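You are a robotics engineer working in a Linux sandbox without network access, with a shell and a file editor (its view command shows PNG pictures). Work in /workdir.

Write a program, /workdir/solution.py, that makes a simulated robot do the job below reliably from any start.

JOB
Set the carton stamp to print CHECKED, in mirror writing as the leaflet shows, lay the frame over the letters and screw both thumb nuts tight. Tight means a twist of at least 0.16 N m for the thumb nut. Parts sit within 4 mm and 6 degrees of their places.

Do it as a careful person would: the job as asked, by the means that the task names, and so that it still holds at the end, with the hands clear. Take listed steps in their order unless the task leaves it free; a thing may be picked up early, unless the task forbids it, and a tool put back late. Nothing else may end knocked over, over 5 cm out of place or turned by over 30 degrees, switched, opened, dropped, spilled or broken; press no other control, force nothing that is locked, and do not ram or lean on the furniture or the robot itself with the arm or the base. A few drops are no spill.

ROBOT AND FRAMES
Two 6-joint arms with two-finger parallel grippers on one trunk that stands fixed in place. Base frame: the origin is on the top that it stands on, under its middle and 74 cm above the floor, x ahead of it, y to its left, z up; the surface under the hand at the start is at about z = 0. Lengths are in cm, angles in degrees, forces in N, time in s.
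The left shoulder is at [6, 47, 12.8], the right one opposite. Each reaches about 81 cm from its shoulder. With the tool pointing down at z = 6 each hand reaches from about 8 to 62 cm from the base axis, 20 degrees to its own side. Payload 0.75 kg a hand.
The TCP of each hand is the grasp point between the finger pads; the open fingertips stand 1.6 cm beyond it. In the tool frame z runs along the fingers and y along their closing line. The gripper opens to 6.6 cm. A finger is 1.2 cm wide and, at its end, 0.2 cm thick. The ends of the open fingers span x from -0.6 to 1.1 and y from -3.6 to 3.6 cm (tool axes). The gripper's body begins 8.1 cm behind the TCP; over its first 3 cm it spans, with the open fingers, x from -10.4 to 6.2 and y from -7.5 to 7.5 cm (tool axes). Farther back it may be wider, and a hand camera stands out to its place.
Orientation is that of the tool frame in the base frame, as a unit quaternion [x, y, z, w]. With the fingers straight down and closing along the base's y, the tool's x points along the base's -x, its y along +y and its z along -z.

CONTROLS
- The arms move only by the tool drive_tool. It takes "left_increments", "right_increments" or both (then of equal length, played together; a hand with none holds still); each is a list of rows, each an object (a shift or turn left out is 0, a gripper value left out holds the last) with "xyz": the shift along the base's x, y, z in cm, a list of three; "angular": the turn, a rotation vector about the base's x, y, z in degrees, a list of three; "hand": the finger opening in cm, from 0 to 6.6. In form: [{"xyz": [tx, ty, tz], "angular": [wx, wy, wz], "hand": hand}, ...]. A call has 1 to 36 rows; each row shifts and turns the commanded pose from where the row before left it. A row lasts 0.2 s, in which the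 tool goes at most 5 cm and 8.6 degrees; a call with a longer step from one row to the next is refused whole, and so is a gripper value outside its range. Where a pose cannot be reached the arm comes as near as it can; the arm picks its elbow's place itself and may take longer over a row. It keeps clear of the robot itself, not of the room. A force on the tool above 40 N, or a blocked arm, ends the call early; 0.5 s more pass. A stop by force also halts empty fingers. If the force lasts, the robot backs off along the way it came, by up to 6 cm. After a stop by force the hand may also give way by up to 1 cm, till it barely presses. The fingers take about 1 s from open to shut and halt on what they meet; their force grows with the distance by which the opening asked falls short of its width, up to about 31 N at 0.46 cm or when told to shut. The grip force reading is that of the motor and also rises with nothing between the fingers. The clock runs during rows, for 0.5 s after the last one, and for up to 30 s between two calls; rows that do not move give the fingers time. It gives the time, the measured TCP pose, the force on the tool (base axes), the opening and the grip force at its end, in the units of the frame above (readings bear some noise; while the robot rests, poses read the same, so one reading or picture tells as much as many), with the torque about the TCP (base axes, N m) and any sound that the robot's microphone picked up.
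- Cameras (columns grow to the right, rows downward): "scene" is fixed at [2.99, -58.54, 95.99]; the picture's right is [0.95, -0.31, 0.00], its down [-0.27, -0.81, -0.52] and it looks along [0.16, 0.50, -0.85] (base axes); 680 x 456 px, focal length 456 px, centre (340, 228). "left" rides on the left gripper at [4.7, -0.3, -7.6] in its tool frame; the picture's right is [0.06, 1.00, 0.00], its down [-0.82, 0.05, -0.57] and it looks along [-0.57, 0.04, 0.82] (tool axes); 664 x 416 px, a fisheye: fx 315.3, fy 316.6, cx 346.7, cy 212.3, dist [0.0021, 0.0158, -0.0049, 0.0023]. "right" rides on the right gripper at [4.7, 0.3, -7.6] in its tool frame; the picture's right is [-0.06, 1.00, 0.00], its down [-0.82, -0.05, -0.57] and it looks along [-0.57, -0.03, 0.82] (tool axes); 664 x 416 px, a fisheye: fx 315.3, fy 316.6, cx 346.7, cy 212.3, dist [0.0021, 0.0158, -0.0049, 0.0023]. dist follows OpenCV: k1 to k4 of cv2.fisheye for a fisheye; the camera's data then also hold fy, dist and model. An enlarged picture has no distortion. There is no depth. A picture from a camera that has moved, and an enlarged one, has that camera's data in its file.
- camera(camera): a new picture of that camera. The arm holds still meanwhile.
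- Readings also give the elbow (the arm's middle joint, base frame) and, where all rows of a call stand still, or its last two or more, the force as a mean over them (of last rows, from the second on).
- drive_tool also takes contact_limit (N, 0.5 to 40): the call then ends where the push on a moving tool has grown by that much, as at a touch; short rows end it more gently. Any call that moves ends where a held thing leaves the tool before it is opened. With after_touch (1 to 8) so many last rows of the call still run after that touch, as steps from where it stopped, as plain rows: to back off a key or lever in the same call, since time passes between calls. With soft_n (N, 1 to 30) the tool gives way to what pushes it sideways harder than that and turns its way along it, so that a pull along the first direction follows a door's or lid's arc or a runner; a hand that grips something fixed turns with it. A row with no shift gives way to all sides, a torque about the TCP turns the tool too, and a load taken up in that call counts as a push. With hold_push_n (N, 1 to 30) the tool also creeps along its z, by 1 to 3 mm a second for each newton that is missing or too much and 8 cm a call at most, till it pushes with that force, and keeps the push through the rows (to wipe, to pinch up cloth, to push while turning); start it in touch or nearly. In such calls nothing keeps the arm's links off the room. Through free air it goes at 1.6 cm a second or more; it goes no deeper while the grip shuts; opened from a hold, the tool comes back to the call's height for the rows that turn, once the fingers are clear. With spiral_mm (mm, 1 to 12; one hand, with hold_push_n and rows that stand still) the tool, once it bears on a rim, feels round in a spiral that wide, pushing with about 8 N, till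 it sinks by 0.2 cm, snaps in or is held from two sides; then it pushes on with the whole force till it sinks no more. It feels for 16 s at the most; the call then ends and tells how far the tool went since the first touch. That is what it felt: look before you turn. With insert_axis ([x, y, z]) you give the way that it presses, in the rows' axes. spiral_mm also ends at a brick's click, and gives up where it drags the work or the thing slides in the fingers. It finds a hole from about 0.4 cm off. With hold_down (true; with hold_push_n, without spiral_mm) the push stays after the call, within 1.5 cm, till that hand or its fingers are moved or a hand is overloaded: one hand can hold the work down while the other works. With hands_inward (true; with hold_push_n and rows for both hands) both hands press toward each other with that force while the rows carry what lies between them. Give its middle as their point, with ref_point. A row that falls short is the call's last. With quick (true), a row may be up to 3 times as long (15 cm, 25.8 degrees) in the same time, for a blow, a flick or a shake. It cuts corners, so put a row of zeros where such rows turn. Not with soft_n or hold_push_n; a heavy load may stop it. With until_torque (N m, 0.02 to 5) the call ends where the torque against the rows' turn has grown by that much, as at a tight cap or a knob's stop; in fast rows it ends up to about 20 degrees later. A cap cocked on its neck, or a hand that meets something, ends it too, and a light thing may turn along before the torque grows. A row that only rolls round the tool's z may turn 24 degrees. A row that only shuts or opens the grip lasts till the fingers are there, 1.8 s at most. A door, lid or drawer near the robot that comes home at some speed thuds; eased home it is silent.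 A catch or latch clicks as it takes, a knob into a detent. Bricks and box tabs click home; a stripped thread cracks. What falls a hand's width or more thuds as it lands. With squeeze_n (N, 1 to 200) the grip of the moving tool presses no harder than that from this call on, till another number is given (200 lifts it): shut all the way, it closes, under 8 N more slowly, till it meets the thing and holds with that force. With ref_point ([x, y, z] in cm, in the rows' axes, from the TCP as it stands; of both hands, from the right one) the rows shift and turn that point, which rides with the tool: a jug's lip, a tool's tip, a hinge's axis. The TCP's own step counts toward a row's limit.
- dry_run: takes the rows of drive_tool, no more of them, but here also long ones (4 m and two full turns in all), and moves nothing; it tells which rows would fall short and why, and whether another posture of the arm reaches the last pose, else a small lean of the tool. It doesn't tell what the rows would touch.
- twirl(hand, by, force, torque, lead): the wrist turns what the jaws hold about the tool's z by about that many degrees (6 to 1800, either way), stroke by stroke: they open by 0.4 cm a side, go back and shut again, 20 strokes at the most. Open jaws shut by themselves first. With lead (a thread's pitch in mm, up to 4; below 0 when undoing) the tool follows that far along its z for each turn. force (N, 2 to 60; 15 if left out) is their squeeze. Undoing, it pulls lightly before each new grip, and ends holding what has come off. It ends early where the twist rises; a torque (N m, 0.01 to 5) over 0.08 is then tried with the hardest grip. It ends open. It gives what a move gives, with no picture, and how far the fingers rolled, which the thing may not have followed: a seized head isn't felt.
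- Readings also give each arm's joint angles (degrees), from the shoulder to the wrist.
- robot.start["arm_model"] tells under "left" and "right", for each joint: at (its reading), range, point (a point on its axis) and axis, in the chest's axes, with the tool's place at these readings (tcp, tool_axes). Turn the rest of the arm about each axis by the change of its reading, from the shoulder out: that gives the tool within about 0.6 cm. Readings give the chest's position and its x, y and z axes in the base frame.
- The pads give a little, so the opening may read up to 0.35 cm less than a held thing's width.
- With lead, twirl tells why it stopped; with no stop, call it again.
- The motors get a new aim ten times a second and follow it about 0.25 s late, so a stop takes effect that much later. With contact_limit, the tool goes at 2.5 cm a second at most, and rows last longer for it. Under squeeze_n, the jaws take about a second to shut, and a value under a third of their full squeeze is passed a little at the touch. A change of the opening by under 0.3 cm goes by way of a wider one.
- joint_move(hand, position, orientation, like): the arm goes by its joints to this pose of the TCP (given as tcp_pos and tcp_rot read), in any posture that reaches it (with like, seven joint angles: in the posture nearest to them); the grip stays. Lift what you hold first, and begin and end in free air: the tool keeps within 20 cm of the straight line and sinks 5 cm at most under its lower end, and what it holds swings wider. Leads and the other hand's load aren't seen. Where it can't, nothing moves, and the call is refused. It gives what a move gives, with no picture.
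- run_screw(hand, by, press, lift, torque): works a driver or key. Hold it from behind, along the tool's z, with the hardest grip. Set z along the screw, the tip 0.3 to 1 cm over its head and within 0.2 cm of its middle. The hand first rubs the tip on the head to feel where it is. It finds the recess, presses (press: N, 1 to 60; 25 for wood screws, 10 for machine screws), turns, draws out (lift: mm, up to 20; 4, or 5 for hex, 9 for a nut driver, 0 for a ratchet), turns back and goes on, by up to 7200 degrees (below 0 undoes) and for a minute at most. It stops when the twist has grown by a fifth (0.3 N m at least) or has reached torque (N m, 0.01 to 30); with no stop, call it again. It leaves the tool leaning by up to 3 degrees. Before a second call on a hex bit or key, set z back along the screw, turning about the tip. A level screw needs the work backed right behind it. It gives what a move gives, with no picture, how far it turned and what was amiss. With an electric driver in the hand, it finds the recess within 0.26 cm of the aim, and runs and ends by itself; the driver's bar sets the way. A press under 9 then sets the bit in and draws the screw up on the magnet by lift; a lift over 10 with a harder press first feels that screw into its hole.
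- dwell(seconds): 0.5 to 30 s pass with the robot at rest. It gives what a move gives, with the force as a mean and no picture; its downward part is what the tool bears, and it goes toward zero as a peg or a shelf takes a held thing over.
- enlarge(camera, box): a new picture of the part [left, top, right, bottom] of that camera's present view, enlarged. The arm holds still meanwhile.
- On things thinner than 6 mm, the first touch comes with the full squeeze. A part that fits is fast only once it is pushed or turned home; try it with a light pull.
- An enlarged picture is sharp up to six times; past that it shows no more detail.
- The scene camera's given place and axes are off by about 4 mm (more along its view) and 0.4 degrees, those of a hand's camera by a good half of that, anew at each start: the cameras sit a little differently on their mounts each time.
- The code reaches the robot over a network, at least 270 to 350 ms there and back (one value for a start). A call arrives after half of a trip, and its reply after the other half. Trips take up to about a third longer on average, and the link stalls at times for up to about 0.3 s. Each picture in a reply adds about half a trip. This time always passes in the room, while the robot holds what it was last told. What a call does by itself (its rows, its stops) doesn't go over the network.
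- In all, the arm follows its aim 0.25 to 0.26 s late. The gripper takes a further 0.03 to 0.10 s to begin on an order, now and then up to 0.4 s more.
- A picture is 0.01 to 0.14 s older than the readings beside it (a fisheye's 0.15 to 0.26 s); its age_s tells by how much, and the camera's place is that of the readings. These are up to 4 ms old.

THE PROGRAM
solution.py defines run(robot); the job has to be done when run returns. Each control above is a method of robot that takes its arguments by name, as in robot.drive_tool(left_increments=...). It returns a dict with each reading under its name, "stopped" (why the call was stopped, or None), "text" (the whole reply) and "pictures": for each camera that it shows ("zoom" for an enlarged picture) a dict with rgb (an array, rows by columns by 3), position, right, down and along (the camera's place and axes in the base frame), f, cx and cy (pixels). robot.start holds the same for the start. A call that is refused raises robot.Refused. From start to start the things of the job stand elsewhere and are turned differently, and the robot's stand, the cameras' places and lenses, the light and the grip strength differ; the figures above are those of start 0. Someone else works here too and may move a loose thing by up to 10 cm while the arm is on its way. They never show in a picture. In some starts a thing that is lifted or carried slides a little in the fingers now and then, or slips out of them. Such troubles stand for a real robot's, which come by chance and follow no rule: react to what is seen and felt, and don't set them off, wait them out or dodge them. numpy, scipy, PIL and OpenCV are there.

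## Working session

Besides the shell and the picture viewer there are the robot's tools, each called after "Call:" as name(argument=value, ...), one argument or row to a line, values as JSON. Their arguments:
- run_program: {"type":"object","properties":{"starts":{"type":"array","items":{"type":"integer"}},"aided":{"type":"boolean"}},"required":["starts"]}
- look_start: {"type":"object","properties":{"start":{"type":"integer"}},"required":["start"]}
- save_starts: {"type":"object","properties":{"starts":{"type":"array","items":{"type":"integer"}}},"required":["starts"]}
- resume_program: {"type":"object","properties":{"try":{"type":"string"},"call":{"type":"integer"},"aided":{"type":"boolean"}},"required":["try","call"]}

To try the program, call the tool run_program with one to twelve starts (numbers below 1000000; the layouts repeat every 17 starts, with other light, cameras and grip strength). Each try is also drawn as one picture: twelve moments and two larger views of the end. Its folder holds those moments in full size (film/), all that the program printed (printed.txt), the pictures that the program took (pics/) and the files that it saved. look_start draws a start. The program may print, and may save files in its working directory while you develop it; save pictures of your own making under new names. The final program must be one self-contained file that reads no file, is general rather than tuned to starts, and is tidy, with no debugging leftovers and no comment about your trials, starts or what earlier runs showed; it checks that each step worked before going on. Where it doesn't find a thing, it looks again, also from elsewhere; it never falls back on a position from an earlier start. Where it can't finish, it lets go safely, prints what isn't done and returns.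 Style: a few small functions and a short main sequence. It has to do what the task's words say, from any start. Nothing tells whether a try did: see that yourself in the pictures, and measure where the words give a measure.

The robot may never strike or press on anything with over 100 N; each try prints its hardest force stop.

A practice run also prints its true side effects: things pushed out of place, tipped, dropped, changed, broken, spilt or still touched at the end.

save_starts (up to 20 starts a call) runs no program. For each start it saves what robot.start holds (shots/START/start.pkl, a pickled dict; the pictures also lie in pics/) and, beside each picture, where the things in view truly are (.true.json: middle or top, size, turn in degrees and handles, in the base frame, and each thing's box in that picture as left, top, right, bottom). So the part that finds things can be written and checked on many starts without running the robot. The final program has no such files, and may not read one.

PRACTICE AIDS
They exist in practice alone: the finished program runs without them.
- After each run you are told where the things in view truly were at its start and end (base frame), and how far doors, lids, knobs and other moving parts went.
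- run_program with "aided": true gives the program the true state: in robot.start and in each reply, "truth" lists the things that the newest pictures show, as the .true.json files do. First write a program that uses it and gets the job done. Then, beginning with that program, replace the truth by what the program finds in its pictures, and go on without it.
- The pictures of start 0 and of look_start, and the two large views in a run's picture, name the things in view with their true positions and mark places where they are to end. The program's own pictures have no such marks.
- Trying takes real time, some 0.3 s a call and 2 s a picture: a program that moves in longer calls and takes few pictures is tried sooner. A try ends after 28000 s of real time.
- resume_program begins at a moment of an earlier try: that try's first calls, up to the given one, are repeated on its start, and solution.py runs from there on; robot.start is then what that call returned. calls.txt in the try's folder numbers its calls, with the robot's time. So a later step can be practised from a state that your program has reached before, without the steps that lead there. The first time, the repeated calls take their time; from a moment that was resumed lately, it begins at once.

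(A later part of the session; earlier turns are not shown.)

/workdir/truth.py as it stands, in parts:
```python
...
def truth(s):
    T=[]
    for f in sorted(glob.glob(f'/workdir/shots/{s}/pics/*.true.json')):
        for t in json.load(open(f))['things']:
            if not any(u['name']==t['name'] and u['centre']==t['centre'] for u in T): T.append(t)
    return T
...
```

```bash
cd /workdir && cat src/d_arm.py src/e_scene.py
```

```text
# ------------------------------------------------------------------ the arms

POINT_DOWN = pose(turn=(0, 180, 0))
STAMP_TOP = 9.1
TRAVEL_HEIGHT = 18.0


class Thing:
    def __init__(self, shape, T, sure=False):
        self.shape, self.pose, self.sure = shape, T, sure

    @property
    def at(self):
        return self.pose[:3, 3]

    def hull(self, margin=0.0):
        return apply(self.pose, self.shape.corners + margin * np.sign(self.shape.corners))


class Alignment:
    """Kalman filter for the stamp's place and for how far each hand truly lies from its reading.

    A hand's error is a sum of smooth terms in its posture and a local term that fades away from the last picture."""
    SIGMAS = np.repeat([(0.5, 4), (0.3, 1.3), (0.3, 1.3), (0.3, 1.3), (0.06, 0.3), (0.06, 0.3), (0.08, 0.4)], 3, axis=1).ravel()

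    def __init__(self):
        self.state, self.covariance = np.zeros(87), spread(*self.SIGMAS, *self.SIGMAS, 5, 5, 20)
        self.first_stamp = None

    @property
    def stamp(self):
        x, y, yaw = self.state[84:]
        return nudge(self.first_stamp, np.array([x, y, 0, 0, 0, yaw]))

    @staticmethod
    def nearness(A, B):
        distance = norm(gap(A, B) / [10, 10, 10, 80, 80, 80])
        return 0.99 * np.exp(-0.1 * distance - distance ** 2)

    def slopes(self, arm, reading):
        out = reading[:3, 3] - arm.shoulder
        azimuth, roll = heading(out), np.radians(heading(reading[:3, 1]) - heading(out))
        terms = [1, (norm(out[:2]) - 45) / 20, out[2] / 15, (abs(azimuth) - 55) / 45, np.cos(roll), np.sin(roll), self.nearness(arm.looked_from, reading)]
        H = np.zeros((6, 87))
        H[:, 42 * arm.number:][:, :42] = np.kron(terms, np.kron(np.eye(2), pose(turn=(0, 0, azimuth))[:3, :3]))
        return H

    def error(self, arm, reading):
        return self.slopes(arm, reading) @ self.state

    def advance(self, arm, reading):
        kept, local = np.ones(87), np.arange(36, 42) + 42 * arm.number
        kept[local] = self.nearness(arm.looked_from, reading)
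        self.state, self.covariance = kept * self.state, kept * self.covariance * kept[:, None]
        self.covariance[local, local] += (1 - kept[local] ** 2) * self.SIGMAS[36:] ** 2
        arm.looked_from = reading

    def measure(self, view, shape, start, expected, sigmas, reach, on_stamp=False):
        """Fit a thing that is expected within these sigmas and learn from it; gives its pose, or None if it doesn't fit."""
        self.advance(view.arm, view.reading)
        lever = np.eye(6)
        lever[:3, 3:] = np.cross(np.radians(np.eye(3)), expected[:3, 3] - view.reading[:3, 3]).T
        H = -lever @ self.slopes(view.arm, view.reading)
        H[[0, 1, 5], [84, 85, 86]] = on_stamp
        doubt = H @ self.covariance @ H.T + spread(*sigmas)
        found = fit(view, shape, start, expected, doubt, reach)
        surprise = gap(expected, found.pose)
        if found.share < 0.45 or surprise @ inv(doubt) @ surprise > 60:
            return None
        gain = self.covariance @ H.T @ inv(doubt)
        self.state = self.state + gain @ surprise
        self.covariance = self.covariance - gain @ (doubt - found.covariance) @ gain.T
        before = view.camera
        return view.refresh().camera @ inv(before) @ found.pose


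class HandView(View):
    """A picture from a hand, without the fingers."""

    def __init__(self, arm, picture):
        self.arm, self.reading = arm, camera_pose(picture) @ inv(arm.given_mount)
        super().__init__(picture, None, arm.tone)
        self.refresh()
        for finger in fingers(arm.opening):
            self.hide(apply(self.tool, finger))

    def refresh(self):
        self.tool = self.arm.truly(self.reading)
        self.camera = self.tool @ self.arm.mount
        return self


class Arm:
    """One arm with its hand camera. Poses given to it and taken from it are true poses, as far as they are known."""
    UPPER, FORE, HAND = 30.6, 30.0, 20.0

    def __init__(self, robot, side, alignment):
        self.robot, self.side, self.alignment, self.number = robot, side, alignment, int(side == "right")
        self.shoulder = np.add(robot.start["arm_model"][side]["point"][1], robot.start["chest position"])
        self.held, self.grip = None, None
        self.note(robot.start)
        self.looked_from, self.fisheye = self.reading, robot.start["pictures"][side]
        self.tone = table_tone(self.fisheye["rgb"])
        self.given_mount = inv(self.reading) @ camera_pose(self.fisheye)
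        view, tips = View(self.fisheye, self.given_mount, self.tone), pose((0, 0, 1.6))
        seen = fit(view, OPEN_TIPS, search([view], OPEN_TIPS, [tips], 0.6, 0.1)[0][1], tips, spread(*[0.3] * 6), 0.3)
        self.mount = tips @ inv(seen.pose) @ self.given_mount

    def note(self, reply):
        self.reading, self.opening = pose(reply[self.side + "_tcp_pos"]), reply[self.side + "_grip_width"]
        self.reading[:3, :3] = Rotation.from_quat(reply[self.side + "_tcp_rot"]).as_matrix()
        return reply

    def truly(self, reading):
        return nudge(reading, self.alignment.error(self, reading))

    def as_read(self, T):
        return nudge(T, -self.alignment.error(self, nudge(T, -self.alignment.error(self, T))))

    @property
    def tool(self):
        return self.truly(self.reading)

    def posture(self, reading):
        """Stretch from shoulder to wrist, the wrist's bend, and its roll as the tool's heading against the arm's."""
        wrist = reading[:3, 3] - self.HAND * reading[:3, 2] - self.shoulder
        stretch, level = norm(wrist), unit(wrist * [1, 1, 0])
        corner = np.arccos(np.clip((stretch ** 2 + self.FORE ** 2 - self.UPPER ** 2) / (2 * stretch * self.FORE), -1, 1))
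        slope = np.arcsin(wrist[2] / stretch) - corner
        forearm = level * np.cos(slope) + UP * np.sin(slope)
        hinge = unit(np.cross(forearm, reading[:3, 2])) @ reading[:3, :3]
        return stretch, np.degrees(np.arccos(forearm @ reading[:3, 2])), np.degrees(np.arctan2(-hinge[0], hinge[1])), heading(wrist)

    def strain(self, T):
        """0 for an easy pose, growing toward the arm's limits, infinite beyond them."""
        stretch, bend, roll, _ = self.posture(self.as_read(T))
        if not (16 < stretch < 59 and 20 < bend < 122 and abs(roll) < 168):
            return np.inf
        return ramp(stretch, 55, 59) ** 2 + ramp(abs(roll), 145, 168) ** 2

    def leaned(self, reading):
        """The pose, with the tool leaning outward as far as it takes to reach it."""
        axis = np.cross(unit((reading[:3, 3] - self.shoulder) * [1, 1, 0]), UP)
        for _ in range(30):
            stretch, bend, *_ = self.posture(reading)
            if stretch > 58.5 or bend > 120:
                reading = nudge(reading, np.r_[0, 0, 0, 2 * axis])
        return reading

    def unwound(self, reading):
        """A pose as place, lean and heading, the heading counted so that the wrist never rolls through its stop."""
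        lean = tipping(-UP, reading[:3, 2])
        _, _, roll, azimuth = self.posture(reading)
        yaw = heading((pose(turn=-lean) @ reading)[:3, 1]) - 90
        return np.r_[reading[:3, 3], lean[:2], azimuth + roll + wrap(yaw - azimuth - roll)]

    def drive(self, motions, **options):
        for first in range(0, len(motions), 36):
            rows = [m if isinstance(m, dict) else {"xyz": m[:3].tolist(), "angular": m[3:].tolist()} for m in motions[first:first + 36]]
            reply = self.note(self.robot.drive_tool(**{self.side + "_increments": rows}, **options))
            if self.held and self.opening < 1.0:
                raise Trouble(f"the {self.held.shape.name} has slipped out of the fingers")
            if reply["stopped"]:
                return reply["stopped"]

    def glide(self, *readings, step=4.0):
        """Straight lines through these read poses, without correction."""
        marks, motions = [self.unwound(T) for T in (self.reading, *readings)], []
        for a, b in zip(marks, marks[1:]):
            count = int(max(norm(b[:3] - a[:3]) / step, norm(b[3:] - a[3:]) / 7.5)) + 1
            poses = [pose(m[:3], (*m[3:5], 0)) @ pose(turn=(0, 0, m[5])) for m in np.linspace(a, b, count + 1)]
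            motions += [gap(A, B) for A, B in zip(poses, poses[1:])] + [{}]
        stopped = self.drive(motions[:-1])
        if stopped:
            raise Trouble(f"the {self.side} arm was stopped: {stopped}")

    def travel(self, T, settle=0.5):
        """Rise, cross the table above everything on it and come down to T."""
        goal = self.as_read(T)
        height = max(TRAVEL_HEIGHT, goal[2, 3])
        if norm(gap(self.reading, goal)[:2]) > 2.5 or norm(gap(self.reading, goal)[3:]) > 20:
            if self.reading[2, 3] < TRAVEL_HEIGHT - 2:
                self.glide(self.leaned(raised(self.reading, TRAVEL_HEIGHT + 0.5 - self.reading[2, 3])), step=3)
            self.glide(self.leaned(raised(goal, height - goal[2, 3])))
        if settle:
            self.move(T, settle)

    def move(self, T, within=0.1, press=2.5, rounds=8):
        """Go straight to T and correct till the hand is there; the command goes at most press deeper than the hand."""
        goal, lag = self.as_read(T), np.zeros(6)
        for _ in range(rounds):
            before, miss = self.reading, gap(self.reading, goal)
            if norm(miss[:2]) < within and abs(miss[2]) < 0.08 + within and norm(miss[3:]) < 0.4 + 3 * within:
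                return True
            if norm(miss[:3]) < 1.5:
                miss[:3] = np.clip(miss[:3], [-2, -2, -press] - lag[:3], 2.5 - lag[:3])
            self.glide(nudge(before, miss), step=2)
            lag += miss - gap(before, self.reading)
        return False

    def open(self, width):
        self.held = None
        self.drive([{"hand": width}])

    def look(self, points=None, least=110):
        """A picture from this hand; enlarged about the points, if there are any."""
        if points is None:
            picture = self.robot.camera(camera=self.side)["pictures"][self.side]
        else:
            height, width = self.fisheye["rgb"].shape[:2]
            pixels = project(self.fisheye, self.tool @ self.mount, points).clip(0, (width, height))
            size = np.clip(np.ptp(pixels, axis=0).max(), least, height - 2)
            corner = ((pixels.min(0) + pixels.max(0) - size) / 2).clip(0, (width - size, height - size))
            picture = self.robot.enlarge(camera=self.side, box=np.int32([*corner, *corner + size]).tolist())["pictures"]["zoom"]
        view = HandView(self, picture)
        self.reading = view.reading
        return view


# ------------------------------------------------------------------ finding the things

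UPRIGHT = (0, 0, 0)
LYING = ((0, 90, 0), (0, -90, 0), (102, 0, 0), (-102, 0, 0), (180, 0, 0))
SIDES = {"left": 1, "right": -1}
# Places (x, y on the arm's own side, heading) from which a hand surveys the table, and others for a second look.
STATIONS = ([(22, 6, 0), (37, 9, 0), (45, 24, 0), (30, 24, 0), (15, 22, 0), (1, 22, 0)],
            [(8, 6, 60), (28, 4, 90), (40, 14, 120), (44, 36, 0), (27, 38, 0), (9, 26, 150)])


def resting(shape, at, turn, yaw):
    """The shape's pose when it rests on the point at, turned over by turn and then about the vertical."""
    T = pose((0, 0, 0), (0, 0, yaw)) @ pose(turn=turn)
    return pose(at - UP * apply(T, shape.points)[:, 2].min()) @ T


def blobs(view, levels, height, areas):
    """Middles of the patches of these colours, taken to lie at that height, with an area (cm2) in the given range."""
    steps = np.arange(-0.9, 0.9, 0.006) * (view.eye[2] - height)
    points = np.stack(np.broadcast_arrays(view.eye[0] + steps[:, None], view.eye[1] + steps, height), -1)
    mask = np.any([view.read(points, np.full(len(steps), colour)) > level for colour, level in levels], axis=0)
    mask = cv2.morphologyEx(np.uint8(mask), cv2.MORPH_CLOSE, np.ones((3, 3)))
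    _, _, stats, middles = cv2.connectedComponentsWithStats(mask)
    return [points[int(row + 0.5), int(column + 0.5)] for size, (column, row) in zip(stats[1:, 4], middles[1:])
            if areas[0] < size * (steps[1] - steps[0]) ** 2 < areas[1]]


def recognise(view, shapes, at, turns, reach, yaw_step):
    """The best fit of any of the shapes, resting near the point at in any of the turns."""
    tries = []
    for shape, turn in itertools.product(shapes, turns):
        poses = [resting(shape, at, turn, yaw) for yaw in range(0, 360, yaw_step)]
        tries.append((*search([view], shape, poses, reach, reach / 5)[0], shape))
    tries = sorted(tries, key=lambda t: -t[0])[:6]
    fits = [(score, fit(view, shape, T, T, spread(1, 1, 0.5, 3, 3, 10), 0.45 * reach)) for score, T, shape in tries]
    score, best = max(fits, key=lambda f: f[0] + f[1].share + f[1].blue)
    return best if score > 0.2 and best.share > 0.5 and best.seen > 0.55 else None


def upright(T):
    return T[2, 2] > 0.9


class Scene:
    """What is known of the table: the stamp, the leaflet, the loose things and the things already in place."""

    def __init__(self, robot):
        self.alignment = Alignment()
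        self.arms = [Arm(robot, side, self.alignment) for side in ("right", "left")]
        self.views, self.loose, self.placed, self.leaflet, self.busy = [], [], [], None, None

    @property
    def stamp(self):
        return self.alignment.stamp

    def use(self, arm):
        """Park the other arm before this one works."""
        if self.busy not in (None, arm):
            self.busy.travel(pose((24, 42 * SIDES[self.busy.side], 26)) @ POINT_DOWN, settle=0)
        self.busy = arm
        return arm

    def tour(self, stations):
        views = []
        for arm in self.arms:
            for x, y, yaw in stations:
                self.use(arm).travel(pose((x, y * SIDES[arm.side], 31), (0, 0, -yaw * SIDES[arm.side])) @ POINT_DOWN, settle=0)
                views.append(arm.look())
        return views

    def survey(self, stations):
        views = self.tour(stations)
        self.views += views
        if self.alignment.first_stamp is None:
            self.find_stamp()
            self.find_leaflet()
        self.scan(views)

    def find_stamp(self):
        tries = [(*search([view], STAMP, [pose(at, (0, 0, yaw)) for yaw in range(-180, 0, 5)], 2, 0.4)[0], view)
                 for view in self.views for at in blobs(view, [(WOOD, 0.5)], STAMP_TOP, (25, 80))]
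        for score, T, view in sorted(tries, key=lambda t: -t[0])[:3]:
            self.alignment.first_stamp = T
            if score > 0.3 and self.sight_stamp(view, 1.5):
                for other in sorted(self.views, key=lambda v: norm(v.eye - T[:3, 3])):
                    self.sight_stamp(other.refresh(), 3)
                return
        self.alignment.first_stamp = None
        raise Trouble("the stamp is not to be seen")

    def sight_stamp(self, view, reach):
        """Bring the hand's place and the stamp's into agreement, by the frame once that covers the stamp."""
        shape, T = next(((FRAME, self.stamp @ thing.pose) for thing in self.placed if thing.shape is FRAME), (STAMP, self.stamp))
        poses = [nudge(T, np.r_[np.zeros(5), yaw * reach]) for yaw in (-2, -1, 0, 1, 2)]
        score, start = search([view], shape, poses, reach, reach / 7)[0]
        sigmas = [0.01] * 6 if shape is STAMP else [0.04, 0.04, 0.05, 0.5, 0.15, 0.2]
        return score > 0.25 and self.alignment.measure(view, shape, start, T, sigmas, 0.15 + 0.35 * reach, on_stamp=True) is not None

    def find_leaflet(self):
        views = [view.refresh() for view in self.views if view.eye[0] > 20]
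        poses = [resting(LEAFLET, np.array([x, y, 0]), (63, 0, 0), yaw) for x, y, yaw in grid((48, 64), (-24, -8, 8), range(-118, -60, 7))]
        _, T = search(views, LEAFLET, poses, 8, 1.15)[0]
        _, self.leaflet = search(views, LEAFLET, [nudge(T, np.r_[np.zeros(5), yaw]) for yaw in range(-6, 7, 2)], 2, 0.5)[0]

    def fixtures(self):
        """Boxes (pose, half sizes, rounding) of what stands fast: the stamp in its stand, the leaflet and the robot's own feet."""
        foot = raised(self.stamp, -STAMP_TOP)
        boxes = [(foot, half, 0) for half in ((12.1, 3.6, 8.3), (11.5, 2.8, STAMP_TOP), (12.5, 4.3, 0.4), (14.8, 1.2, 0.8))]
        boxes += [(self.leaflet @ pose((0, 0, -2)), (21.3, 15, 2.3), 0), (pose(), (0, 0, 1.5), 4.6), (pose((0, 0, 4), (0, -25, 0)), (0, 0, 60), 2.6)]
        return boxes + [(pose(arm.shoulder * [1, 1, 0]), (0, 0, 12), 8) for arm in self.arms]

    def obstacles(self, but=None):
        things = [(thing.pose, thing.shape.half + (thing.shape is FRAME) * np.array([0, 1.4, 0]), 0) for thing in self.loose if thing is not but]
        return self.fixtures() + things + [(self.stamp @ thing.pose, thing.shape.half, 0) for thing in self.placed]

    def scan(self, views):
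        """Add the loose things that these pictures show and that are not yet known."""
        seeds, fixtures = [], self.fixtures()
        for view in views:
            view.refresh()
            for shapes, levels, height, areas in ((BLOCKS.values(), [(BLUE, 0.12)], 2.6, (0.3, 5)), ([NUT], [(GOLD, 0.4)], 0.8, (2, 14)),
                                                  (BLOCKS.values(), [(BLUE, 0.12), (WHITE, 0.7)], 1.8, (1.5, 25)), ([FRAME], [(BLUE, 0.5)], 1.8, (35, 120))):
                seeds += [(norm(at - view.eye), at, view, list(shapes)) for at in blobs(view, levels, height, areas)
                          if clearance(np.linspace(at, view.eye, 60), fixtures) > 0 and -8 < at[0] < 66 and abs(at[1]) < 58]
        for _, at, view, shapes in sorted(seeds, key=lambda seed: seed[0]):
            if clearance(at[None], [(thing.pose, thing.shape.half, 0) for thing in self.loose]) > 1.0:
                self.identify(view, shapes, at * [1, 1, 0])

    def identify(self, view, shapes, at):
        if shapes == [FRAME]:
            found = recognise(view, shapes, at + UP, [UPRIGHT], 2.5, 5)
        elif shapes == [NUT]:
            found = recognise(view, shapes, at, [UPRIGHT], 0.8, 360)
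        else:
            found = recognise(view, shapes, at, [UPRIGHT], 0.8, 10)
            if not found or found.blue < 0.7:
                lying = recognise(view, shapes, at, LYING, 0.9, 15)
                found = lying if lying and (not found or lying.share > found.share) else found
        if found:
            self.loose.append(Thing(found.shape, found.pose))

    def inspect(self, arm, thing):
        """Measure a loose thing from close by. If it isn't there as expected, take stock of what is."""
        shape, reach = thing.shape, 2.0 if thing.shape is FRAME else 1.4
        view = arm.look(thing.hull(1.2))
        poses = [nudge(thing.pose, np.r_[np.zeros(5), yaw]) for yaw in ((0,) if shape is NUT else range(-12, 13, 3))]
        start = search([view], shape, poses, reach, reach / 10)[0][1]
        found = fit(view, shape, start, start, spread(1, 1, 0.7, 4, 4, 1 if shape is NUT else 8), 0.4)
        if found.share < 0.5 or shape.name in BLOCKS and upright(found.pose) and found.blue < 0.7:
            self.loose = [other for other in self.loose if other is not thing and (other.sure or norm(other.at - thing.at) > 4)]
            self.scan([view, arm.look()])
            return False
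        tilt = tipping(found.pose[:3, 2], UP)
        level = nudge(found.pose, np.r_[0, 0, 0, tilt])
        levelled = self.alignment.measure(view, shape, found.pose, level, (3, 3, 3, 0.3, 0.3, 30), 0.25) if norm(tilt) < 3.5 else None
        thing.pose, thing.sure = found.pose if levelled is None else levelled, True
        return True

    def bare(self, at, radius):
        points = np.array([(*ring_point, 0) for r in (0.3 * radius, 0.65 * radius, radius) for ring_point in ring(r)]) + at
        wood = [np.nan_to_num(view.read(points[None], np.array([WOOD]))[0]) for view in self.views]
        return np.max(wood, axis=0).min() > 0.5


def clearance(points, boxes):
    """How far the points stay from the boxes."""
    least = np.inf
    for T, half, rounding in boxes:
        out = np.maximum(abs((points - T[:3, 3]) @ T[:3, :3]) - half, 0)
        least = min(least, np.sqrt((out * out).sum(1).min()) - rounding)
    return least
```

```bash
cd /workdir && cat build.py dev.py lib.py viz.py truth.py x1.py; cat traced.txt
```

```text
import sys,glob
src=''.join(open(f).read() for f in sorted(glob.glob('/workdir/src/[a-y]_*.py'))).rstrip()+'\n'
if sys.argv[1:]!=['final']:
    ex=open(sys.argv[1]).read() if sys.argv[1:] else ''
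    src+='\n\n'+ex+'\nVIZ=""\nTRACED='+open('/workdir/traced.txt').read()+open('/workdir/dev.py').read()
open('/workdir/solution.py','w').write(src); compile(src,'s','exec'); print(len(src.splitlines()),'lines')


# ==================================================================== development logging
import pickle, time, traceback, os
exec(VIZ)
class Tap:
    def __init__(s, robot):
        s._r=robot; s.start=robot.start; s.Refused=robot.Refused; s.log=[]; s.t=0; s.npic=0
    def __getattr__(s, name):
        def call(**kw):
            r=getattr(s._r,name)(**kw); s.t=r.get('time_s',s.t)
            q=dict(r)
            if r.get('pictures'):
                q['pictures']={k:dict(p,rgb=cv2.imencode('.png',p['rgb'],[cv2.IMWRITE_PNG_COMPRESSION,1])[1]) for k,p in r['pictures'].items()}; s.npic+=1
            s.log.append((name,kw,q)); s.last=r
            if r.get('stopped'): say('STOPPED',name,r['stopped'])
            return r
        return call
TAP=None; LINES=[]
def say(*a):
    LINES.append('%4d %6.1f '%(len(TAP.log),TAP.t)+' '.join(('%.2f'%x if isinstance(x,(float,np.floating)) else str(x)) for x in a))
np.set_printoptions(precision=2,suppress=True,linewidth=200)
def brief(T): return '(%.2f %.2f %.2f y%.1f t%.1f)'%(*T[:3,3],heading(T[:3,0]),np.degrees(np.arccos(np.clip(T[2,2],-1,1))))
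def show(x):
    if isinstance(x,Thing): return x.shape.name+brief(x.pose)
    if isinstance(x,Arm): return x.side
    if isinstance(x,Shape): return x.name
    if isinstance(x,Fit): return '%s%s sh%.2f bl%.2f seen%.2f'%(x.shape.name,brief(x.pose),x.share,x.blue,x.seen)
    if isinstance(x,np.ndarray): return brief(x) if x.shape==(4,4) else str(x) if x.size<9 else '[..]'
    if isinstance(x,(list,tuple)): return '['+' '.join(show(y) for y in x[:7])+']'
    if isinstance(x,(View,Scene,Alignment)) or type(x).__name__ in ('Job','dict_values'): return ''
    return '%.2f'%x if isinstance(x,(float,np.floating)) else str(x)
def trace(owner,name,enter=False,extra=None):
    f=owner[name] if isinstance(owner,dict) else getattr(owner,name)
    def g(*a,**k):
        args=' '.join(show(x) for x in a); n=len(TAP.log)
        if enter: say('>',name,args)
        try: r=f(*a,**k)
        except Trouble as e:
            say('!',name,e); raise
        say('<' if enter else ' ',name,'' if enter else args,'=',show(r),extra(a,r,len(TAP.log)-n) if extra else ''); return r
    if isinstance(owner,dict): owner[name]=g
    else: setattr(owner,name,g)
FITS=[]
_fit=fit
def fit(view,shape,start,expected,doubt,reach):
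    r=_fit(view,shape,start,expected,doubt,reach)
    if not hasattr(view,'n'): view.n=len(TAP.log)
    FITS.append((view.n,shape.name,view.camera,r.pose,r.share,r.blue,r.seen,start,expected,doubt,reach,getattr(getattr(view,'arm',None),'tone',None),np.packbits(np.isnan(view.maps[0])) if not FITS or FITS[-1][0]!=view.n or FITS[-1][1]!=shape.name else None))
    view.lastfit=r
    return r
_hv=HandView.__init__
def _hv2(s,*a): s.n=len(TAP.log); _hv(s,*a)
HandView.__init__=_hv2
trace(Arm,'move',extra=lambda a,r,n:'n%d miss %s F %s'%(n,gap(a[0].tool,a[1]),TAP.last.get(a[0].side+'_contact_force')))
trace(Alignment,'measure',extra=lambda a,r,n:'#%d sh%.2f e %s'%(a[1].n,a[1].lastfit.share,a[0].error(a[1].arm,a[1].reading)))
trace(globals(),'recognise',extra=lambda a,r,n:'#%d'%a[0].n)
trace(Scene,'inspect'); trace(Scene,'survey',extra=lambda a,r,n:' '.join(show(t) for t in a[0].loose)+' stamp'+brief(a[0].stamp)+' leaflet'+brief(a[0].leaflet))
if 'Job' in globals():
    for n in TRACED:
        if hasattr(Job,n): trace(Job,n,True)
        elif n in globals(): trace(globals(),n,True)
_run=globals().get('experiment') or run
def run(robot):
    global TAP
    TAP=Tap(robot); t=time.time(); c=time.process_time()
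    try: _run(TAP)
    except Exception: say(traceback.format_exc()); print(traceback.format_exc()[-1500:])
    finally:
        open('trace.txt','w').write('\n'.join(LINES)+'\n')
        pickle.dump((robot.start,TAP.log,FITS),open('log.pkl','wb'))
        print('calls %d pics %d sim %.0f real %.0f cpu %.0f troubles %d'%(len(TAP.log),TAP.npic,TAP.t,time.time()-t,time.process_time()-c,sum(' ! ' in l[:15] for l in LINES)))
import glob
SRC=''.join(open(f).read() for f in sorted(glob.glob('/workdir/src/[a-y]_*.py')))
exec(compile(SRC,'solution','exec'))
import pickle,time,json,sys
from viz import *
from mont import mont
def tool(r,h):
    T=pose(r[h+'_tcp_pos']); T[:3,:3]=Rotation.from_quat(r[h+'_tcp_rot']).as_matrix(); return T
np.set_printoptions(precision=2,suppress=True,linewidth=170)
import numpy as np, cv2
def overlay(view,items,scale=1,gain=1.3):
    im=np.clip(view.lens['rgb'].astype(np.float32)*gain,0,255).astype(np.uint8)
    hid=np.isnan(view.maps[0]); im[hid]=im[hid]//2+np.uint8([60,0,60])
    if scale!=1: im=cv2.resize(im,None,fx=scale,fy=scale,interpolation=cv2.INTER_CUBIC if scale>1 else cv2.INTER_AREA)
    for shape,T,col in items:
        P,N,C=shape.outline(T,view.eye,creases=len(shape.name)==1)
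        for u in (view.project(P)+.5)*scale-.5:
            if abs(u).max()<3000: cv2.circle(im,(int(u[0]*16),int(u[1]*16)),14,col,-1,cv2.LINE_AA,4)
    return im
def label(im,t):
    for k,l in enumerate(t.split('\n')):
        cv2.putText(im,l,(3,13+14*k),0,.42,(0,0,0),3); cv2.putText(im,l,(3,13+14*k),0,.42,(255,255,0),1)
    return im
import json,glob
def truth(s):
    T=[]
    for f in sorted(glob.glob(f'/workdir/shots/{s}/pics/*.true.json')):
        for t in json.load(open(f))['things']:
            if not any(u['name']==t['name'] and u['centre']==t['centre'] for u in T): T.append(t)
    return T
if __name__=='__main__':
    for s in range(17):
        print(s,' '.join(f"{t['name'].replace('letter ','').replace(' block','').replace('type ','').replace('thumb ','').replace('carton ','').replace('stamp l','l').replace('frame r','r')}({t['centre'][0]:.0f},{t['centre'][1]:.0f},{t['yaw']:.0f}{'T' if t['centre'][2]==1.7 else ''}{' tilt%d'%t['tilt'] if t['tilt'] else ''})" for t in truth(s) if 'rest' not in t['name']))
def experiment(robot):
    s=Scene(robot); s.survey(STATIONS[0])
    print(' '.join(show(t) for t in s.loose))
[]
```

View /workdir/start0/pics/000_scene.png

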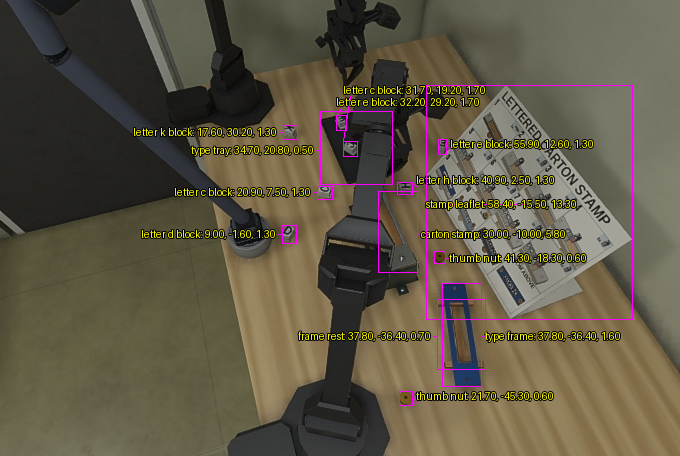

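```bash
cd /workdir && python3 truth.py; ls runs runs/008_start0 runs/008_start0/*|head -80; grep survey runs/008_start*/trace.txt | sed 's/.*stamp(/stamp(/'; python3 -c "
from truth import *
for t in truth(0): print(t)"
```

```text
0 d(9,-2,136) e(32,29,8T) k(18,30,49) c(21,8,-122) e(56,13,-31) h(41,2,78) c(32,19,32T) frame(38,-36,-108) nut(41,-18,40) nut(22,-45,53) stamp(30,-10,-90) tray(35,21,-89) a(38,13,-91T) leaflet(58,-16,-87)
1 d(14,-8,-77) e(52,12,-37) k(42,7,-109) c(6,-7,-138) e(36,-2,17) h(36,-20,55) c(26,34,74) frame(27,-49,-66) nut(13,-26,8) nut(39,-25,28) stamp(25,-15,-90) a(31,7,-92T) tray(28,14,-90) leaflet(58,-14,-91)
2 d(11,28,-92) e(37,25,25T) k(41,-0,70) c(46,28,174) e(16,-2,-72) h(22,17,12) c(37,16,95T) frame(41,-39,-72) nut(11,-18,169) nut(39,-6,-78) stamp(30,-10,-90) tray(34,19,-91) a(37,11,-93T) leaflet(62,-8,-99)
3 d(26,26,-53T) e(29,-7,-131) k(8,-1,6) c(4,8,-162) e(33,11,65) h(32,2,-162) c(18,39,39) frame(24,-43,-126) nut(9,-32,-34) nut(-1,-32,91) stamp(20,-10,-90) leaflet(50,-2,-102) tray(23,20,-90) a(26,12,-92T)
4 d(-0,16,162) e(11,9,58) k(19,28,31T) c(30,16,-130) e(36,23,41) h(29,5,51) c(36,15,-54) frame(30,-26,-64) nut(17,-37,178) nut(3,-21,-154) stamp(20,0,-90) leaflet(53,0,-90) a(24,26,-99T) tray(22,34,-97)
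5 d(9,-6,-143) e(52,24,-136) k(8,6,17) c(19,-11,-100 tilt9) e(41,5,-165) h(27,18,137T) c(38,35,95) frame(33,-40,-116) nut(30,-26,-92) nut(13,-20,-35) stamp(25,-10,-90) leaflet(52,-23,-91) a(30,10,-91T) tray(27,18,-89)
6 d(18,3,-86) e(45,-6,-93) k(31,28,-77T) c(49,9,-53) e(39,-6,-49) h(22,23,118) c(41,-16,-25) frame(39,-47,-127) nut(21,-18,72) nut(39,-23,-89) stamp(30,-15,-90) a(35,10,-91T) tray(32,18,-89) leaflet(61,-17,-95)
7 d(9,-2,-134) e(34,-12,66) k(29,33,-107) c(8,7,-32) e(14,7,-65) h(33,-3,147) c(42,6,136) frame(28,-43,-88) nut(15,-11,-118) nut(18,-41,-63) stamp(25,-15,-90) tray(28,14,-90) a(31,7,-92T) leaflet(56,-21,-92)
8 d(40,7,-37) e(15,34,166) k(9,12,100) c(46,27,-123) e(18,-4,16 tilt90) h(38,-1,-111) c(8,26,53) frame(27,-38,-55) nut(16,-12,-173) nut(33,-10,-14) stamp(25,-10,-90) a(31,12,-92T) tray(28,20,-90) leaflet(58,-11,-100)
9 d(48,14,-114) e(17,-16,-91) k(32,15,84T) c(44,-2,162) e(20,6,17) h(33,35,-149) c(10,31,-148) frame(42,-31,-103) nut(23,-38,6) nut(21,-28,-44) stamp(30,-10,-90) tray(33,19,-90) a(36,11,-92T) leaflet(62,-16,-83)
10 d(15,21,79) e(38,-11,-116) k(31,37,144) c(47,21,5) e(21,16,-19) h(40,4,29) c(18,-5,48) frame(27,-40,-94) nut(15,-12,25) nut(22,-21,88) tray(33,20,-90) a(36,12,-92T) stamp(30,-10,-90)
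11 d(45,28,-98) e(38,2,-79) k(42,47,117) c(45,19,-41) e(32,45,108) h(42,13,18) c(15,9,70) frame(37,-32,-60) nut(17,-38,98) nut(45,-16,176) tray(33,30,-90) a(36,22,-92T)
12 d(44,-8,-176) e(21,36,69) k(53,16,-107) c(50,30,-27) e(14,25,-34) h(9,12,-125) c(49,-2,128) frame(39,-35,-96) nut(31,-30,36) nut(50,-38,-5) stamp(30,-10,-90) a(36,12,-92T) tray(33,20,-90) leaflet(64,-9,-93)
13 d(36,18,-54) e(27,35,68) k(5,20,131) c(1,28,-48) e(30,3,-13) h(7,6,-69) c(1,13,-106) frame(31,-30,-83) nut(20,-38,49) nut(29,-6,-75) stamp(20,-10,-90) a(26,12,-92T) tray(23,20,-90) leaflet(54,-8,-82)
14 d(55,23,-150) e(19,-0,-82) k(39,-7,33) c(52,10,-49) e(15,35,147) h(33,24,-79T) c(37,7,-118) frame(35,-38,-63) nut(12,-19,113) nut(20,-40,-147) stamp(30,-10,-90) a(36,16,-94T) tray(33,24,-92) leaflet(58,-23,-85)
15 d(43,17,-136) e(23,20,4T) k(34,-1,7) c(24,13,53T) e(20,33,85) h(10,-13,-117) c(16,4,-42) frame(32,-46,-72) nut(12,-21,-39) nut(36,-17,-150) stamp(25,-15,-90) a(31,7,-92T) tray(28,14,-90) leaflet(57,-11,-83)
16 d(32,-4,91) e(22,24,-24T) k(36,28,70) c(27,29,0T) e(31,2,-59) h(34,8,158) c(7,14,139) frame(26,-40,-121) nut(33,-24,64) nut(14,-26,81) stamp(20,-10,-90) a(26,12,-92T) tray(23,20,-90) leaflet(52,-10,-76)
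runs/008_start0/calls.txt
runs/008_start0/film.png
runs/008_start0/log.pkl
runs/008_start0/printed.txt
runs/008_start0/solution.py
runs/008_start0/trace.txt

runs:
002_start10
003_start10
004_start10
005_start10
005_start13
006_start2
007_start10
007_start12
007_start6
008_start0
008_start11
008_start12
008_start13
008_start16
008_start3
008_start4
008_start5
008_start8

runs/008_start0:
calls.txt
film
film.png
log.pkl
pics
printed.txt
solution.py
trace.txt

runs/008_start0/film:
00_0s.png
01_0s.png
02_6s.png
03_6s.png
04_13s.png
05_13s.png
06_20s.png
07_20s.png
08_26s.png
09_26s.png
10_29s.png
11_29s.png

runs/008_start0/pics:
000_left.json
000_left.png
000_right.json
000_right.png
000_scene.json
000_scene.png
002_right.json
002_right.png
004_right.json
004_right.png
007_right.json
007_right.png
009_right.json
009_right.png
011_right.json
011_right.png
014_right.json
014_right.png
017_left.json
017_left.png
020_left.json
020_left.png
022_left.json
022_left.png
024_left.json
024_left.png
027_left.json
027_left.png
stamp(29.62 -9.85 9.10 y-90.2 t0.0) leaflet(55.45 -15.35 13.25 y-88.0 t63.0)
stamp(29.98 0.11 9.10 y-90.2 t0.0) leaflet(56.10 -0.55 13.25 y-88.0 t63.0)
stamp(29.92 -10.20 9.10 y-90.3 t0.0) leaflet(61.10 -8.60 13.25 y-94.0 t63.0)
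stamp(20.19 -10.17 9.10 y-89.8 t0.0) leaflet(50.85 -8.45 13.25 y-83.0 t63.0)
stamp(20.25 -10.32 9.10 y-89.8 t0.0) leaflet(48.70 -10.25 13.25 y-76.0 t63.0)
stamp(20.51 -10.35 9.10 y-89.5 t0.0) leaflet(47.55 -1.55 13.25 y-102.0 t63.0)
stamp(20.08 0.81 9.10 y-89.9 t0.0) leaflet(50.20 1.15 13.25 y-88.0 t63.0)
stamp(25.52 -9.68 9.10 y-90.4 t0.0) leaflet(49.70 -22.30 13.25 y-92.0 t63.0)
stamp(25.23 -9.59 9.10 y-90.2 t0.0) leaflet(55.45 -10.25 13.25 y-101.0 t63.0)
{'name': 'letter d block', 'centre': [9.0, -1.6, 1.3], 'size': [2.0, 3.6, 2.7], 'yaw': 136.0, 'tilt': 0, 'foot_top_z': [0.0, 2.7], 'box': [129, -117, 195, -60]}
{'name': 'letter e block', 'centre': [32.2, 29.2, 1.7], 'size': [1.6, 3.6, 2.7], 'yaw': 8.0, 'tilt': 0, 'foot_top_z': [0.4, 3.1], 'box': [415, 89, 450, 113]}
{'name': 'letter k block', 'centre': [17.6, 30.2, 1.3], 'size': [1.9, 3.6, 2.7], 'yaw': 49.0, 'tilt': 0, 'foot_top_z': [0.0, 2.7], 'box': [431, -47, 480, -5]}
{'name': 'letter c block', 'centre': [20.9, 7.5, 1.3], 'size': [1.8, 3.6, 2.7], 'yaw': -122.0, 'tilt': 0, 'foot_top_z': [0.0, 2.7], 'box': [217, -23, 256, 16]}
{'name': 'letter e block', 'centre': [55.9, 12.6, 1.3], 'size': [1.6, 3.6, 2.7], 'yaw': -31.0, 'tilt': 0, 'foot_top_z': [0.0, 2.7], 'box': [282, 244, 308, 271]}
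{'name': 'letter h block', 'centre': [40.9, 2.5, 1.3], 'size': [2.0, 3.6, 2.7], 'yaw': 78.0, 'tilt': 0, 'foot_top_z': [0.0, 2.7], 'box': [200, 145, 223, 160]}
{'name': 'letter c block', 'centre': [31.7, 19.2, 1.7], 'size': [1.8, 3.6, 2.7], 'yaw': 32.0, 'tilt': 0, 'foot_top_z': [0.4, 3.1], 'box': [326, 75, 363, 106]}
{'name': 'type frame', 'centre': [37.8, -36.4, 1.6], 'size': [22.4, 5.2, 0.4], 'yaw': -108.0, 'tilt': 0, 'foot_top_z': [1.4, 1.8], 'box': [-17, 104, 75, 191]}
{'name': 'thumb nut', 'centre': [41.3, -18.3, 0.6], 'size': [2.5, 2.5, 1.2], 'yaw': 40.0, 'tilt': 0, 'foot_top_z': [0.0, 1.2], 'box': [90, 157, 107, 176]}
{'name': 'thumb nut', 'centre': [21.7, -45.3, 0.6], 'size': [2.5, 2.5, 1.2], 'yaw': 53.0, 'tilt': 0, 'foot_top_z': [0.0, 1.2]}
{'name': 'carton stamp', 'centre': [30.0, -10.0, 5.8], 'size': [23.0, 5.6, 9.7], 'yaw': -90.0, 'tilt': 0, 'foot_top_z': [0.9, 10.6], 'box': [10, 54, 177, 151]}
{'name': 'type tray', 'centre': [34.7, 20.8, 0.5], 'size': [24.0, 15.0, 0.9], 'yaw': -89.0, 'tilt': 0, 'foot_top_z': [0.0, 0.9], 'box': [241, 52, 474, 179]}
{'name': 'letter a block', 'centre': [38.1, 13.0, 1.7], 'size': [2.1, 3.6, 2.7], 'yaw': -91.0, 'tilt': 0, 'foot_top_z': [0.4, 3.1], 'box': [277, 126, 300, 160]}
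{'name': 'stamp leaflet', 'centre': [58.4, -15.5, 13.3], 'size': [42.0, 19.3, 26.5], 'yaw': -87.0, 'tilt': 0, 'foot_top_z': [0.0, 26.5], 'box': [76, 207, 275, 444]}
{'name': 'frame rest', 'centre': [37.8, -36.4, 0.7], 'size': [14.8, 8.0, 1.4], 'yaw': -108.0, 'tilt': 0, 'foot_top_z': [0.0, 1.4], 'box': [-6, 105, 65, 190]}
```

```bash
cd /workdir && ls v | head -80; cat mont.py; cat runs/008_start8/trace.txt | cut -c1-220 | head -80
```

```text
a.png
b.png
scenes0.png
scenes1.png
scenes2.png
import sys
from PIL import Image, ImageDraw
def mont(files,out,cols=3,scale=1.0):
    ims=[Image.open(f).convert('RGB') if isinstance(f,str) else Image.fromarray(f) for f in files]
    w=int(max(i.width for i in ims)*scale); h=int(max(i.height for i in ims)*scale)
    rows=(len(ims)+cols-1)//cols
    W=Image.new('RGB',(w*min(cols,len(ims)),h*rows))
    for k,i in enumerate(ims):
        i=i.resize((int(i.width*scale),int(i.height*scale)),Image.LANCZOS)
        if isinstance(files[k],str): ImageDraw.Draw(i).text((3,3),files[k].split('/')[-1],fill=(255,0,255))
        W.paste(i,(w*(k%cols),h*(k//cols)))
    W.save(out)
if __name__=='__main__':
    mont(sys.argv[4:],sys.argv[1],int(sys.argv[2]),float(sys.argv[3]))
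  25   28.6   measure   stamp (25.91 -10.28 9.10 y-90.0 t0.0) (25.69 -10.28 9.10 y-90.0 t0.0) [0.01 0.01 0.01 0.01 0.01 0.01] 0.67 = (25.60 -9.79 9.11 y-91.1 t0.0) #2 sh0.98 e [ 0.   -0.01  0.13  1.11  0.58  0.03]
  25   28.6   measure   stamp (25.60 -9.79 9.10 y-91.1 t0.0) (25.60 -9.79 9.10 y-91.1 t0.0) [0.01 0.01 0.01 0.01 0.01 0.01] 1.20 = (25.53 -9.70 9.10 y-91.1 t0.0) #2 sh0.98 e [ 0.   -0.01  0.17  1.29  0.79  0.07]
  25   28.6   measure   stamp (25.96 -10.13 9.10 y-91.1 t0.0) (25.53 -9.70 9.10 y-91.1 t0.0) [0.01 0.01 0.01 0.01 0.01 0.01] 1.20 = (25.35 -10.18 9.10 y-90.5 t0.0) #8 sh0.93 e [-0.32 -0.02  0.02  1.62  0.74  0.1 ]
  25   28.6   measure   stamp (27.07 -7.61 9.10 y-87.5 t0.0) (25.35 -10.18 9.10 y-90.5 t0.0) [0.01 0.01 0.01 0.01 0.01 0.01] 1.20 = (25.37 -9.69 8.97 y-89.7 t0.0) #15 sh0.98 e [ 0.01 -0.54 -0.33 -3.21  1.89 -4.36]
  25   28.6   measure   stamp (25.24 -9.61 9.10 y-89.7 t0.0) (25.24 -9.61 9.10 y-89.7 t0.0) [0.01 0.01 0.01 0.01 0.01 0.01] 1.20 = (25.22 -9.65 9.11 y-89.8 t0.0) #10 sh0.97 e [-0.44  0.36 -0.    0.68  1.06  1.19]
  25   28.6   measure   stamp (25.65 -9.22 9.10 y-89.8 t0.0) (25.22 -9.65 9.10 y-89.8 t0.0) [0.01 0.01 0.01 0.01 0.01 0.01] 1.20 = (25.17 -9.72 9.09 y-89.9 t0.0) #12 sh0.86 e [-0.36  0.04  0.01  0.06  1.45  1.58]
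  25   28.6   measure   stamp (25.17 -9.72 9.10 y-89.9 t0.0) (25.17 -9.72 9.10 y-89.9 t0.0) [0.01 0.01 0.01 0.01 0.01 0.01] 1.20 = (25.18 -9.58 9.09 y-90.1 t0.0) #21 sh0.81 e [ 0.09 -0.65 -0.21 -3.28  0.83 -4.31]
  25   28.6   measure   stamp (25.18 -8.72 9.10 y-90.1 t0.0) (25.18 -9.58 9.10 y-90.1 t0.0) [0.01 0.01 0.01 0.01 0.01 0.01] 1.20 = (25.23 -9.59 9.10 y-90.2 t0.0) #23 sh0.94 e [-0.19 -0.67 -0.22 -3.17  1.84 -4.49]
  25   28.6   recognise  [D E K C H A] [39.81  6.6   0.  ] [[0 0 0]] 0.80 10 = C(39.86 6.64 1.17 y-42.1 t1.6) sh0.60 bl0.85 seen1.00 #17
  25   28.6   recognise  [D E K C H A] [45.43 26.17  0.  ] [[0 0 0]] 0.80 10 = C(45.65 26.40 1.17 y-122.8 t0.2) sh0.57 bl0.87 seen1.00 #19
  25   28.6   recognise  [D E K C H A] [ 9.06 26.45  0.  ] [[0 0 0]] 0.80 10 = C(8.85 26.36 1.23 y50.0 t0.4) sh0.61 bl0.89 seen0.94 #23
  25   28.6   recognise  [D E K C H A] [37.74 -1.05  0.  ] [[0 0 0]] 0.80 10 = H(37.72 -1.18 1.14 y70.7 t2.2) sh0.61 bl0.87 seen1.00 #17
  25   28.6   recognise  [D E K C H A] [20.58 -3.27  0.  ] [[0 0 0]] 0.80 10 = None #2
  25   28.6   recognise  [D E K C H A] [20.58 -3.27  0.  ] [[0 90 0] [0 -90 0] [102 0 0] [-102 0 0] [180 0 0]] 0.90 15 = None #2
  25   28.6   recognise  [D E K C H A] [ 9.06 12.25  0.  ] [[0 0 0]] 0.80 10 = K(9.06 11.96 1.24 y99.7 t1.0) sh0.52 bl0.82 seen1.00 #23
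  25   28.6   recognise  [D E K C H A] [ 21.38 -14.67   0.  ] [[0 0 0]] 0.80 10 = None #2
  25   28.6   recognise  [D E K C H A] [ 21.38 -14.67   0.  ] [[0 90 0] [0 -90 0] [102 0 0] [-102 0 0] [180 0 0]] 0.90 15 = None #2
  25   28.6   recognise  [D E K C H A] [31.26 11.69  0.  ] [[0 0 0]] 0.80 10 = A(31.40 11.78 1.42 y-92.0 t1.2) sh0.80 bl0.87 seen1.00 #21
  25   28.6   recognise  [nut] [ 17.02 -11.23   0.  ] [[0 0 0]] 0.80 360 = None #2
  25   28.6   recognise  [D E K C H A] [ 21.48 -14.88   0.  ] [[0 0 0]] 0.80 10 = None #2
  25   28.6   recognise  [D E K C H A] [ 21.48 -14.88   0.  ] [[0 90 0] [0 -90 0] [102 0 0] [-102 0 0] [180 0 0]] 0.90 15 = None #2
  25   28.6   recognise  [D E K C H A] [15.4  33.88  0.  ] [[0 0 0]] 0.80 10 = E(15.56 33.97 1.22 y161.0 t1.3) sh0.69 bl0.79 seen1.00 #23
  25   28.6   recognise  [D E K C H A] [ 21.16 -18.17   0.  ] [[0 0 0]] 0.80 10 = None #2
  25   28.6   recognise  [D E K C H A] [ 21.16 -18.17   0.  ] [[0 90 0] [0 -90 0] [102 0 0] [-102 0 0] [180 0 0]] 0.90 15 = None #2
  25   28.6   recognise  [D E K C H A] [ 24.29 -22.01   0.  ] [[0 0 0]] 0.80 10 = None #10
  25   28.6   recognise  [D E K C H A] [ 24.29 -22.01   0.  ] [[0 90 0] [0 -90 0] [102 0 0] [-102 0 0] [180 0 0]] 0.90 15 = None #10
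  25   28.6   recognise  [D E K C H A] [ -7.23 -34.91   0.  ] [[0 0 0]] 0.80 10 = None #12
  25   28.6   recognise  [D E K C H A] [ -7.23 -34.91   0.  ] [[0 90 0] [0 -90 0] [102 0 0] [-102 0 0] [180 0 0]] 0.90 15 = None #12
  25   28.6   recognise  [D E K C H A] [6.58 7.8  0.  ] [[0 0 0]] 0.80 10 = None #23
  25   28.6   recognise  [D E K C H A] [6.58 7.8  0.  ] [[0 90 0] [0 -90 0] [102 0 0] [-102 0 0] [180 0 0]] 0.90 15 = None #23
  25   28.6   recognise  [frame] [ 27.94 -38.17   1.  ] [[0 0 0]] 2.50 5 = frame(27.03 -37.20 1.33 y-55.0 t0.6) sh0.94 bl0.94 seen0.85 #8
  25   28.6   recognise  [nut] [ 16.49 -11.25   0.  ] [[0 0 0]] 0.80 360 = nut(16.37 -11.29 0.35 y1.0 t1.1) sh0.53 bl0.00 seen1.00 #10
  25   28.6   recognise  [D E K C H A] [  6.49 -37.     0.  ] [[0 0 0]] 0.80 10 = None #10
  25   28.6   recognise  [D E K C H A] [  6.49 -37.     0.  ] [[0 90 0] [0 -90 0] [102 0 0] [-102 0 0] [180 0 0]] 0.90 15 = None #10
  25   28.6   recognise  [nut] [33.   -9.98  0.  ] [[0 0 0]] 0.80 360 = nut(33.15 -9.56 0.27 y1.0 t0.7) sh0.65 bl0.00 seen1.00 #8
  25   28.6   recognise  [D E K C H A] [ 4.35 -2.7   0.  ] [[0 0 0]] 0.80 10 = None #23
  25   28.6   recognise  [D E K C H A] [ 4.35 -2.7   0.  ] [[0 90 0] [0 -90 0] [102 0 0] [-102 0 0] [180 0 0]] 0.90 15 = None #23
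  25   28.6   recognise  [D E K C H A] [ 23.26 -21.81   0.  ] [[0 0 0]] 0.80 10 = None #12
  25   28.6   recognise  [D E K C H A] [ 23.26 -21.81   0.  ] [[0 90 0] [0 -90 0] [102 0 0] [-102 0 0] [180 0 0]] 0.90 15 = None #12
  25   28.6   recognise  [D E K C H A] [ 4.74 -3.58  0.  ] [[0 0 0]] 0.80 10 = None #25
  25   28.6   recognise  [D E K C H A] [ 4.74 -3.58  0.  ] [[0 90 0] [0 -90 0] [102 0 0] [-102 0 0] [180 0 0]] 0.90 15 = None #25
  25   28.6   recognise  [D E K C H A] [ 24.31 -22.25   0.  ] [[0 0 0]] 0.80 10 = None #12
  25   28.6   recognise  [D E K C H A] [ 24.31 -22.25   0.  ] [[0 90 0] [0 -90 0] [102 0 0] [-102 0 0] [180 0 0]] 0.90 15 = None #12
  25   28.6   recognise  [D E K C H A] [ 22.18 -26.1    0.  ] [[0 0 0]] 0.80 10 = None #15
  25   28.6   recognise  [D E K C H A] [ 22.18 -26.1    0.  ] [[0 90 0] [0 -90 0] [102 0 0] [-102 0 0] [180 0 0]] 0.90 15 = None #15
  25   28.6   recognise  [D E K C H A] [42.45 57.    0.  ] [[0 0 0]] 0.80 10 = None #19
  25   28.6   recognise  [D E K C H A] [42.45 57.    0.  ] [[0 90 0] [0 -90 0] [102 0 0] [-102 0 0] [180 0 0]] 0.90 15 = None #19
  25   28.6   survey  [[22 6 0] [37 9 0] [45 24 0] [30 24 0] [15 22 0] [1 22 0]] = None C(39.86 6.64 1.17 y-42.1 t1.6) C(45.65 26.40 1.17 y-122.8 t0.2) C(8.85 26.36 1.23 y50.0 t0.4) H(37.72 -1.18 1.14 y70.7 t2.2) K(9.06 
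```

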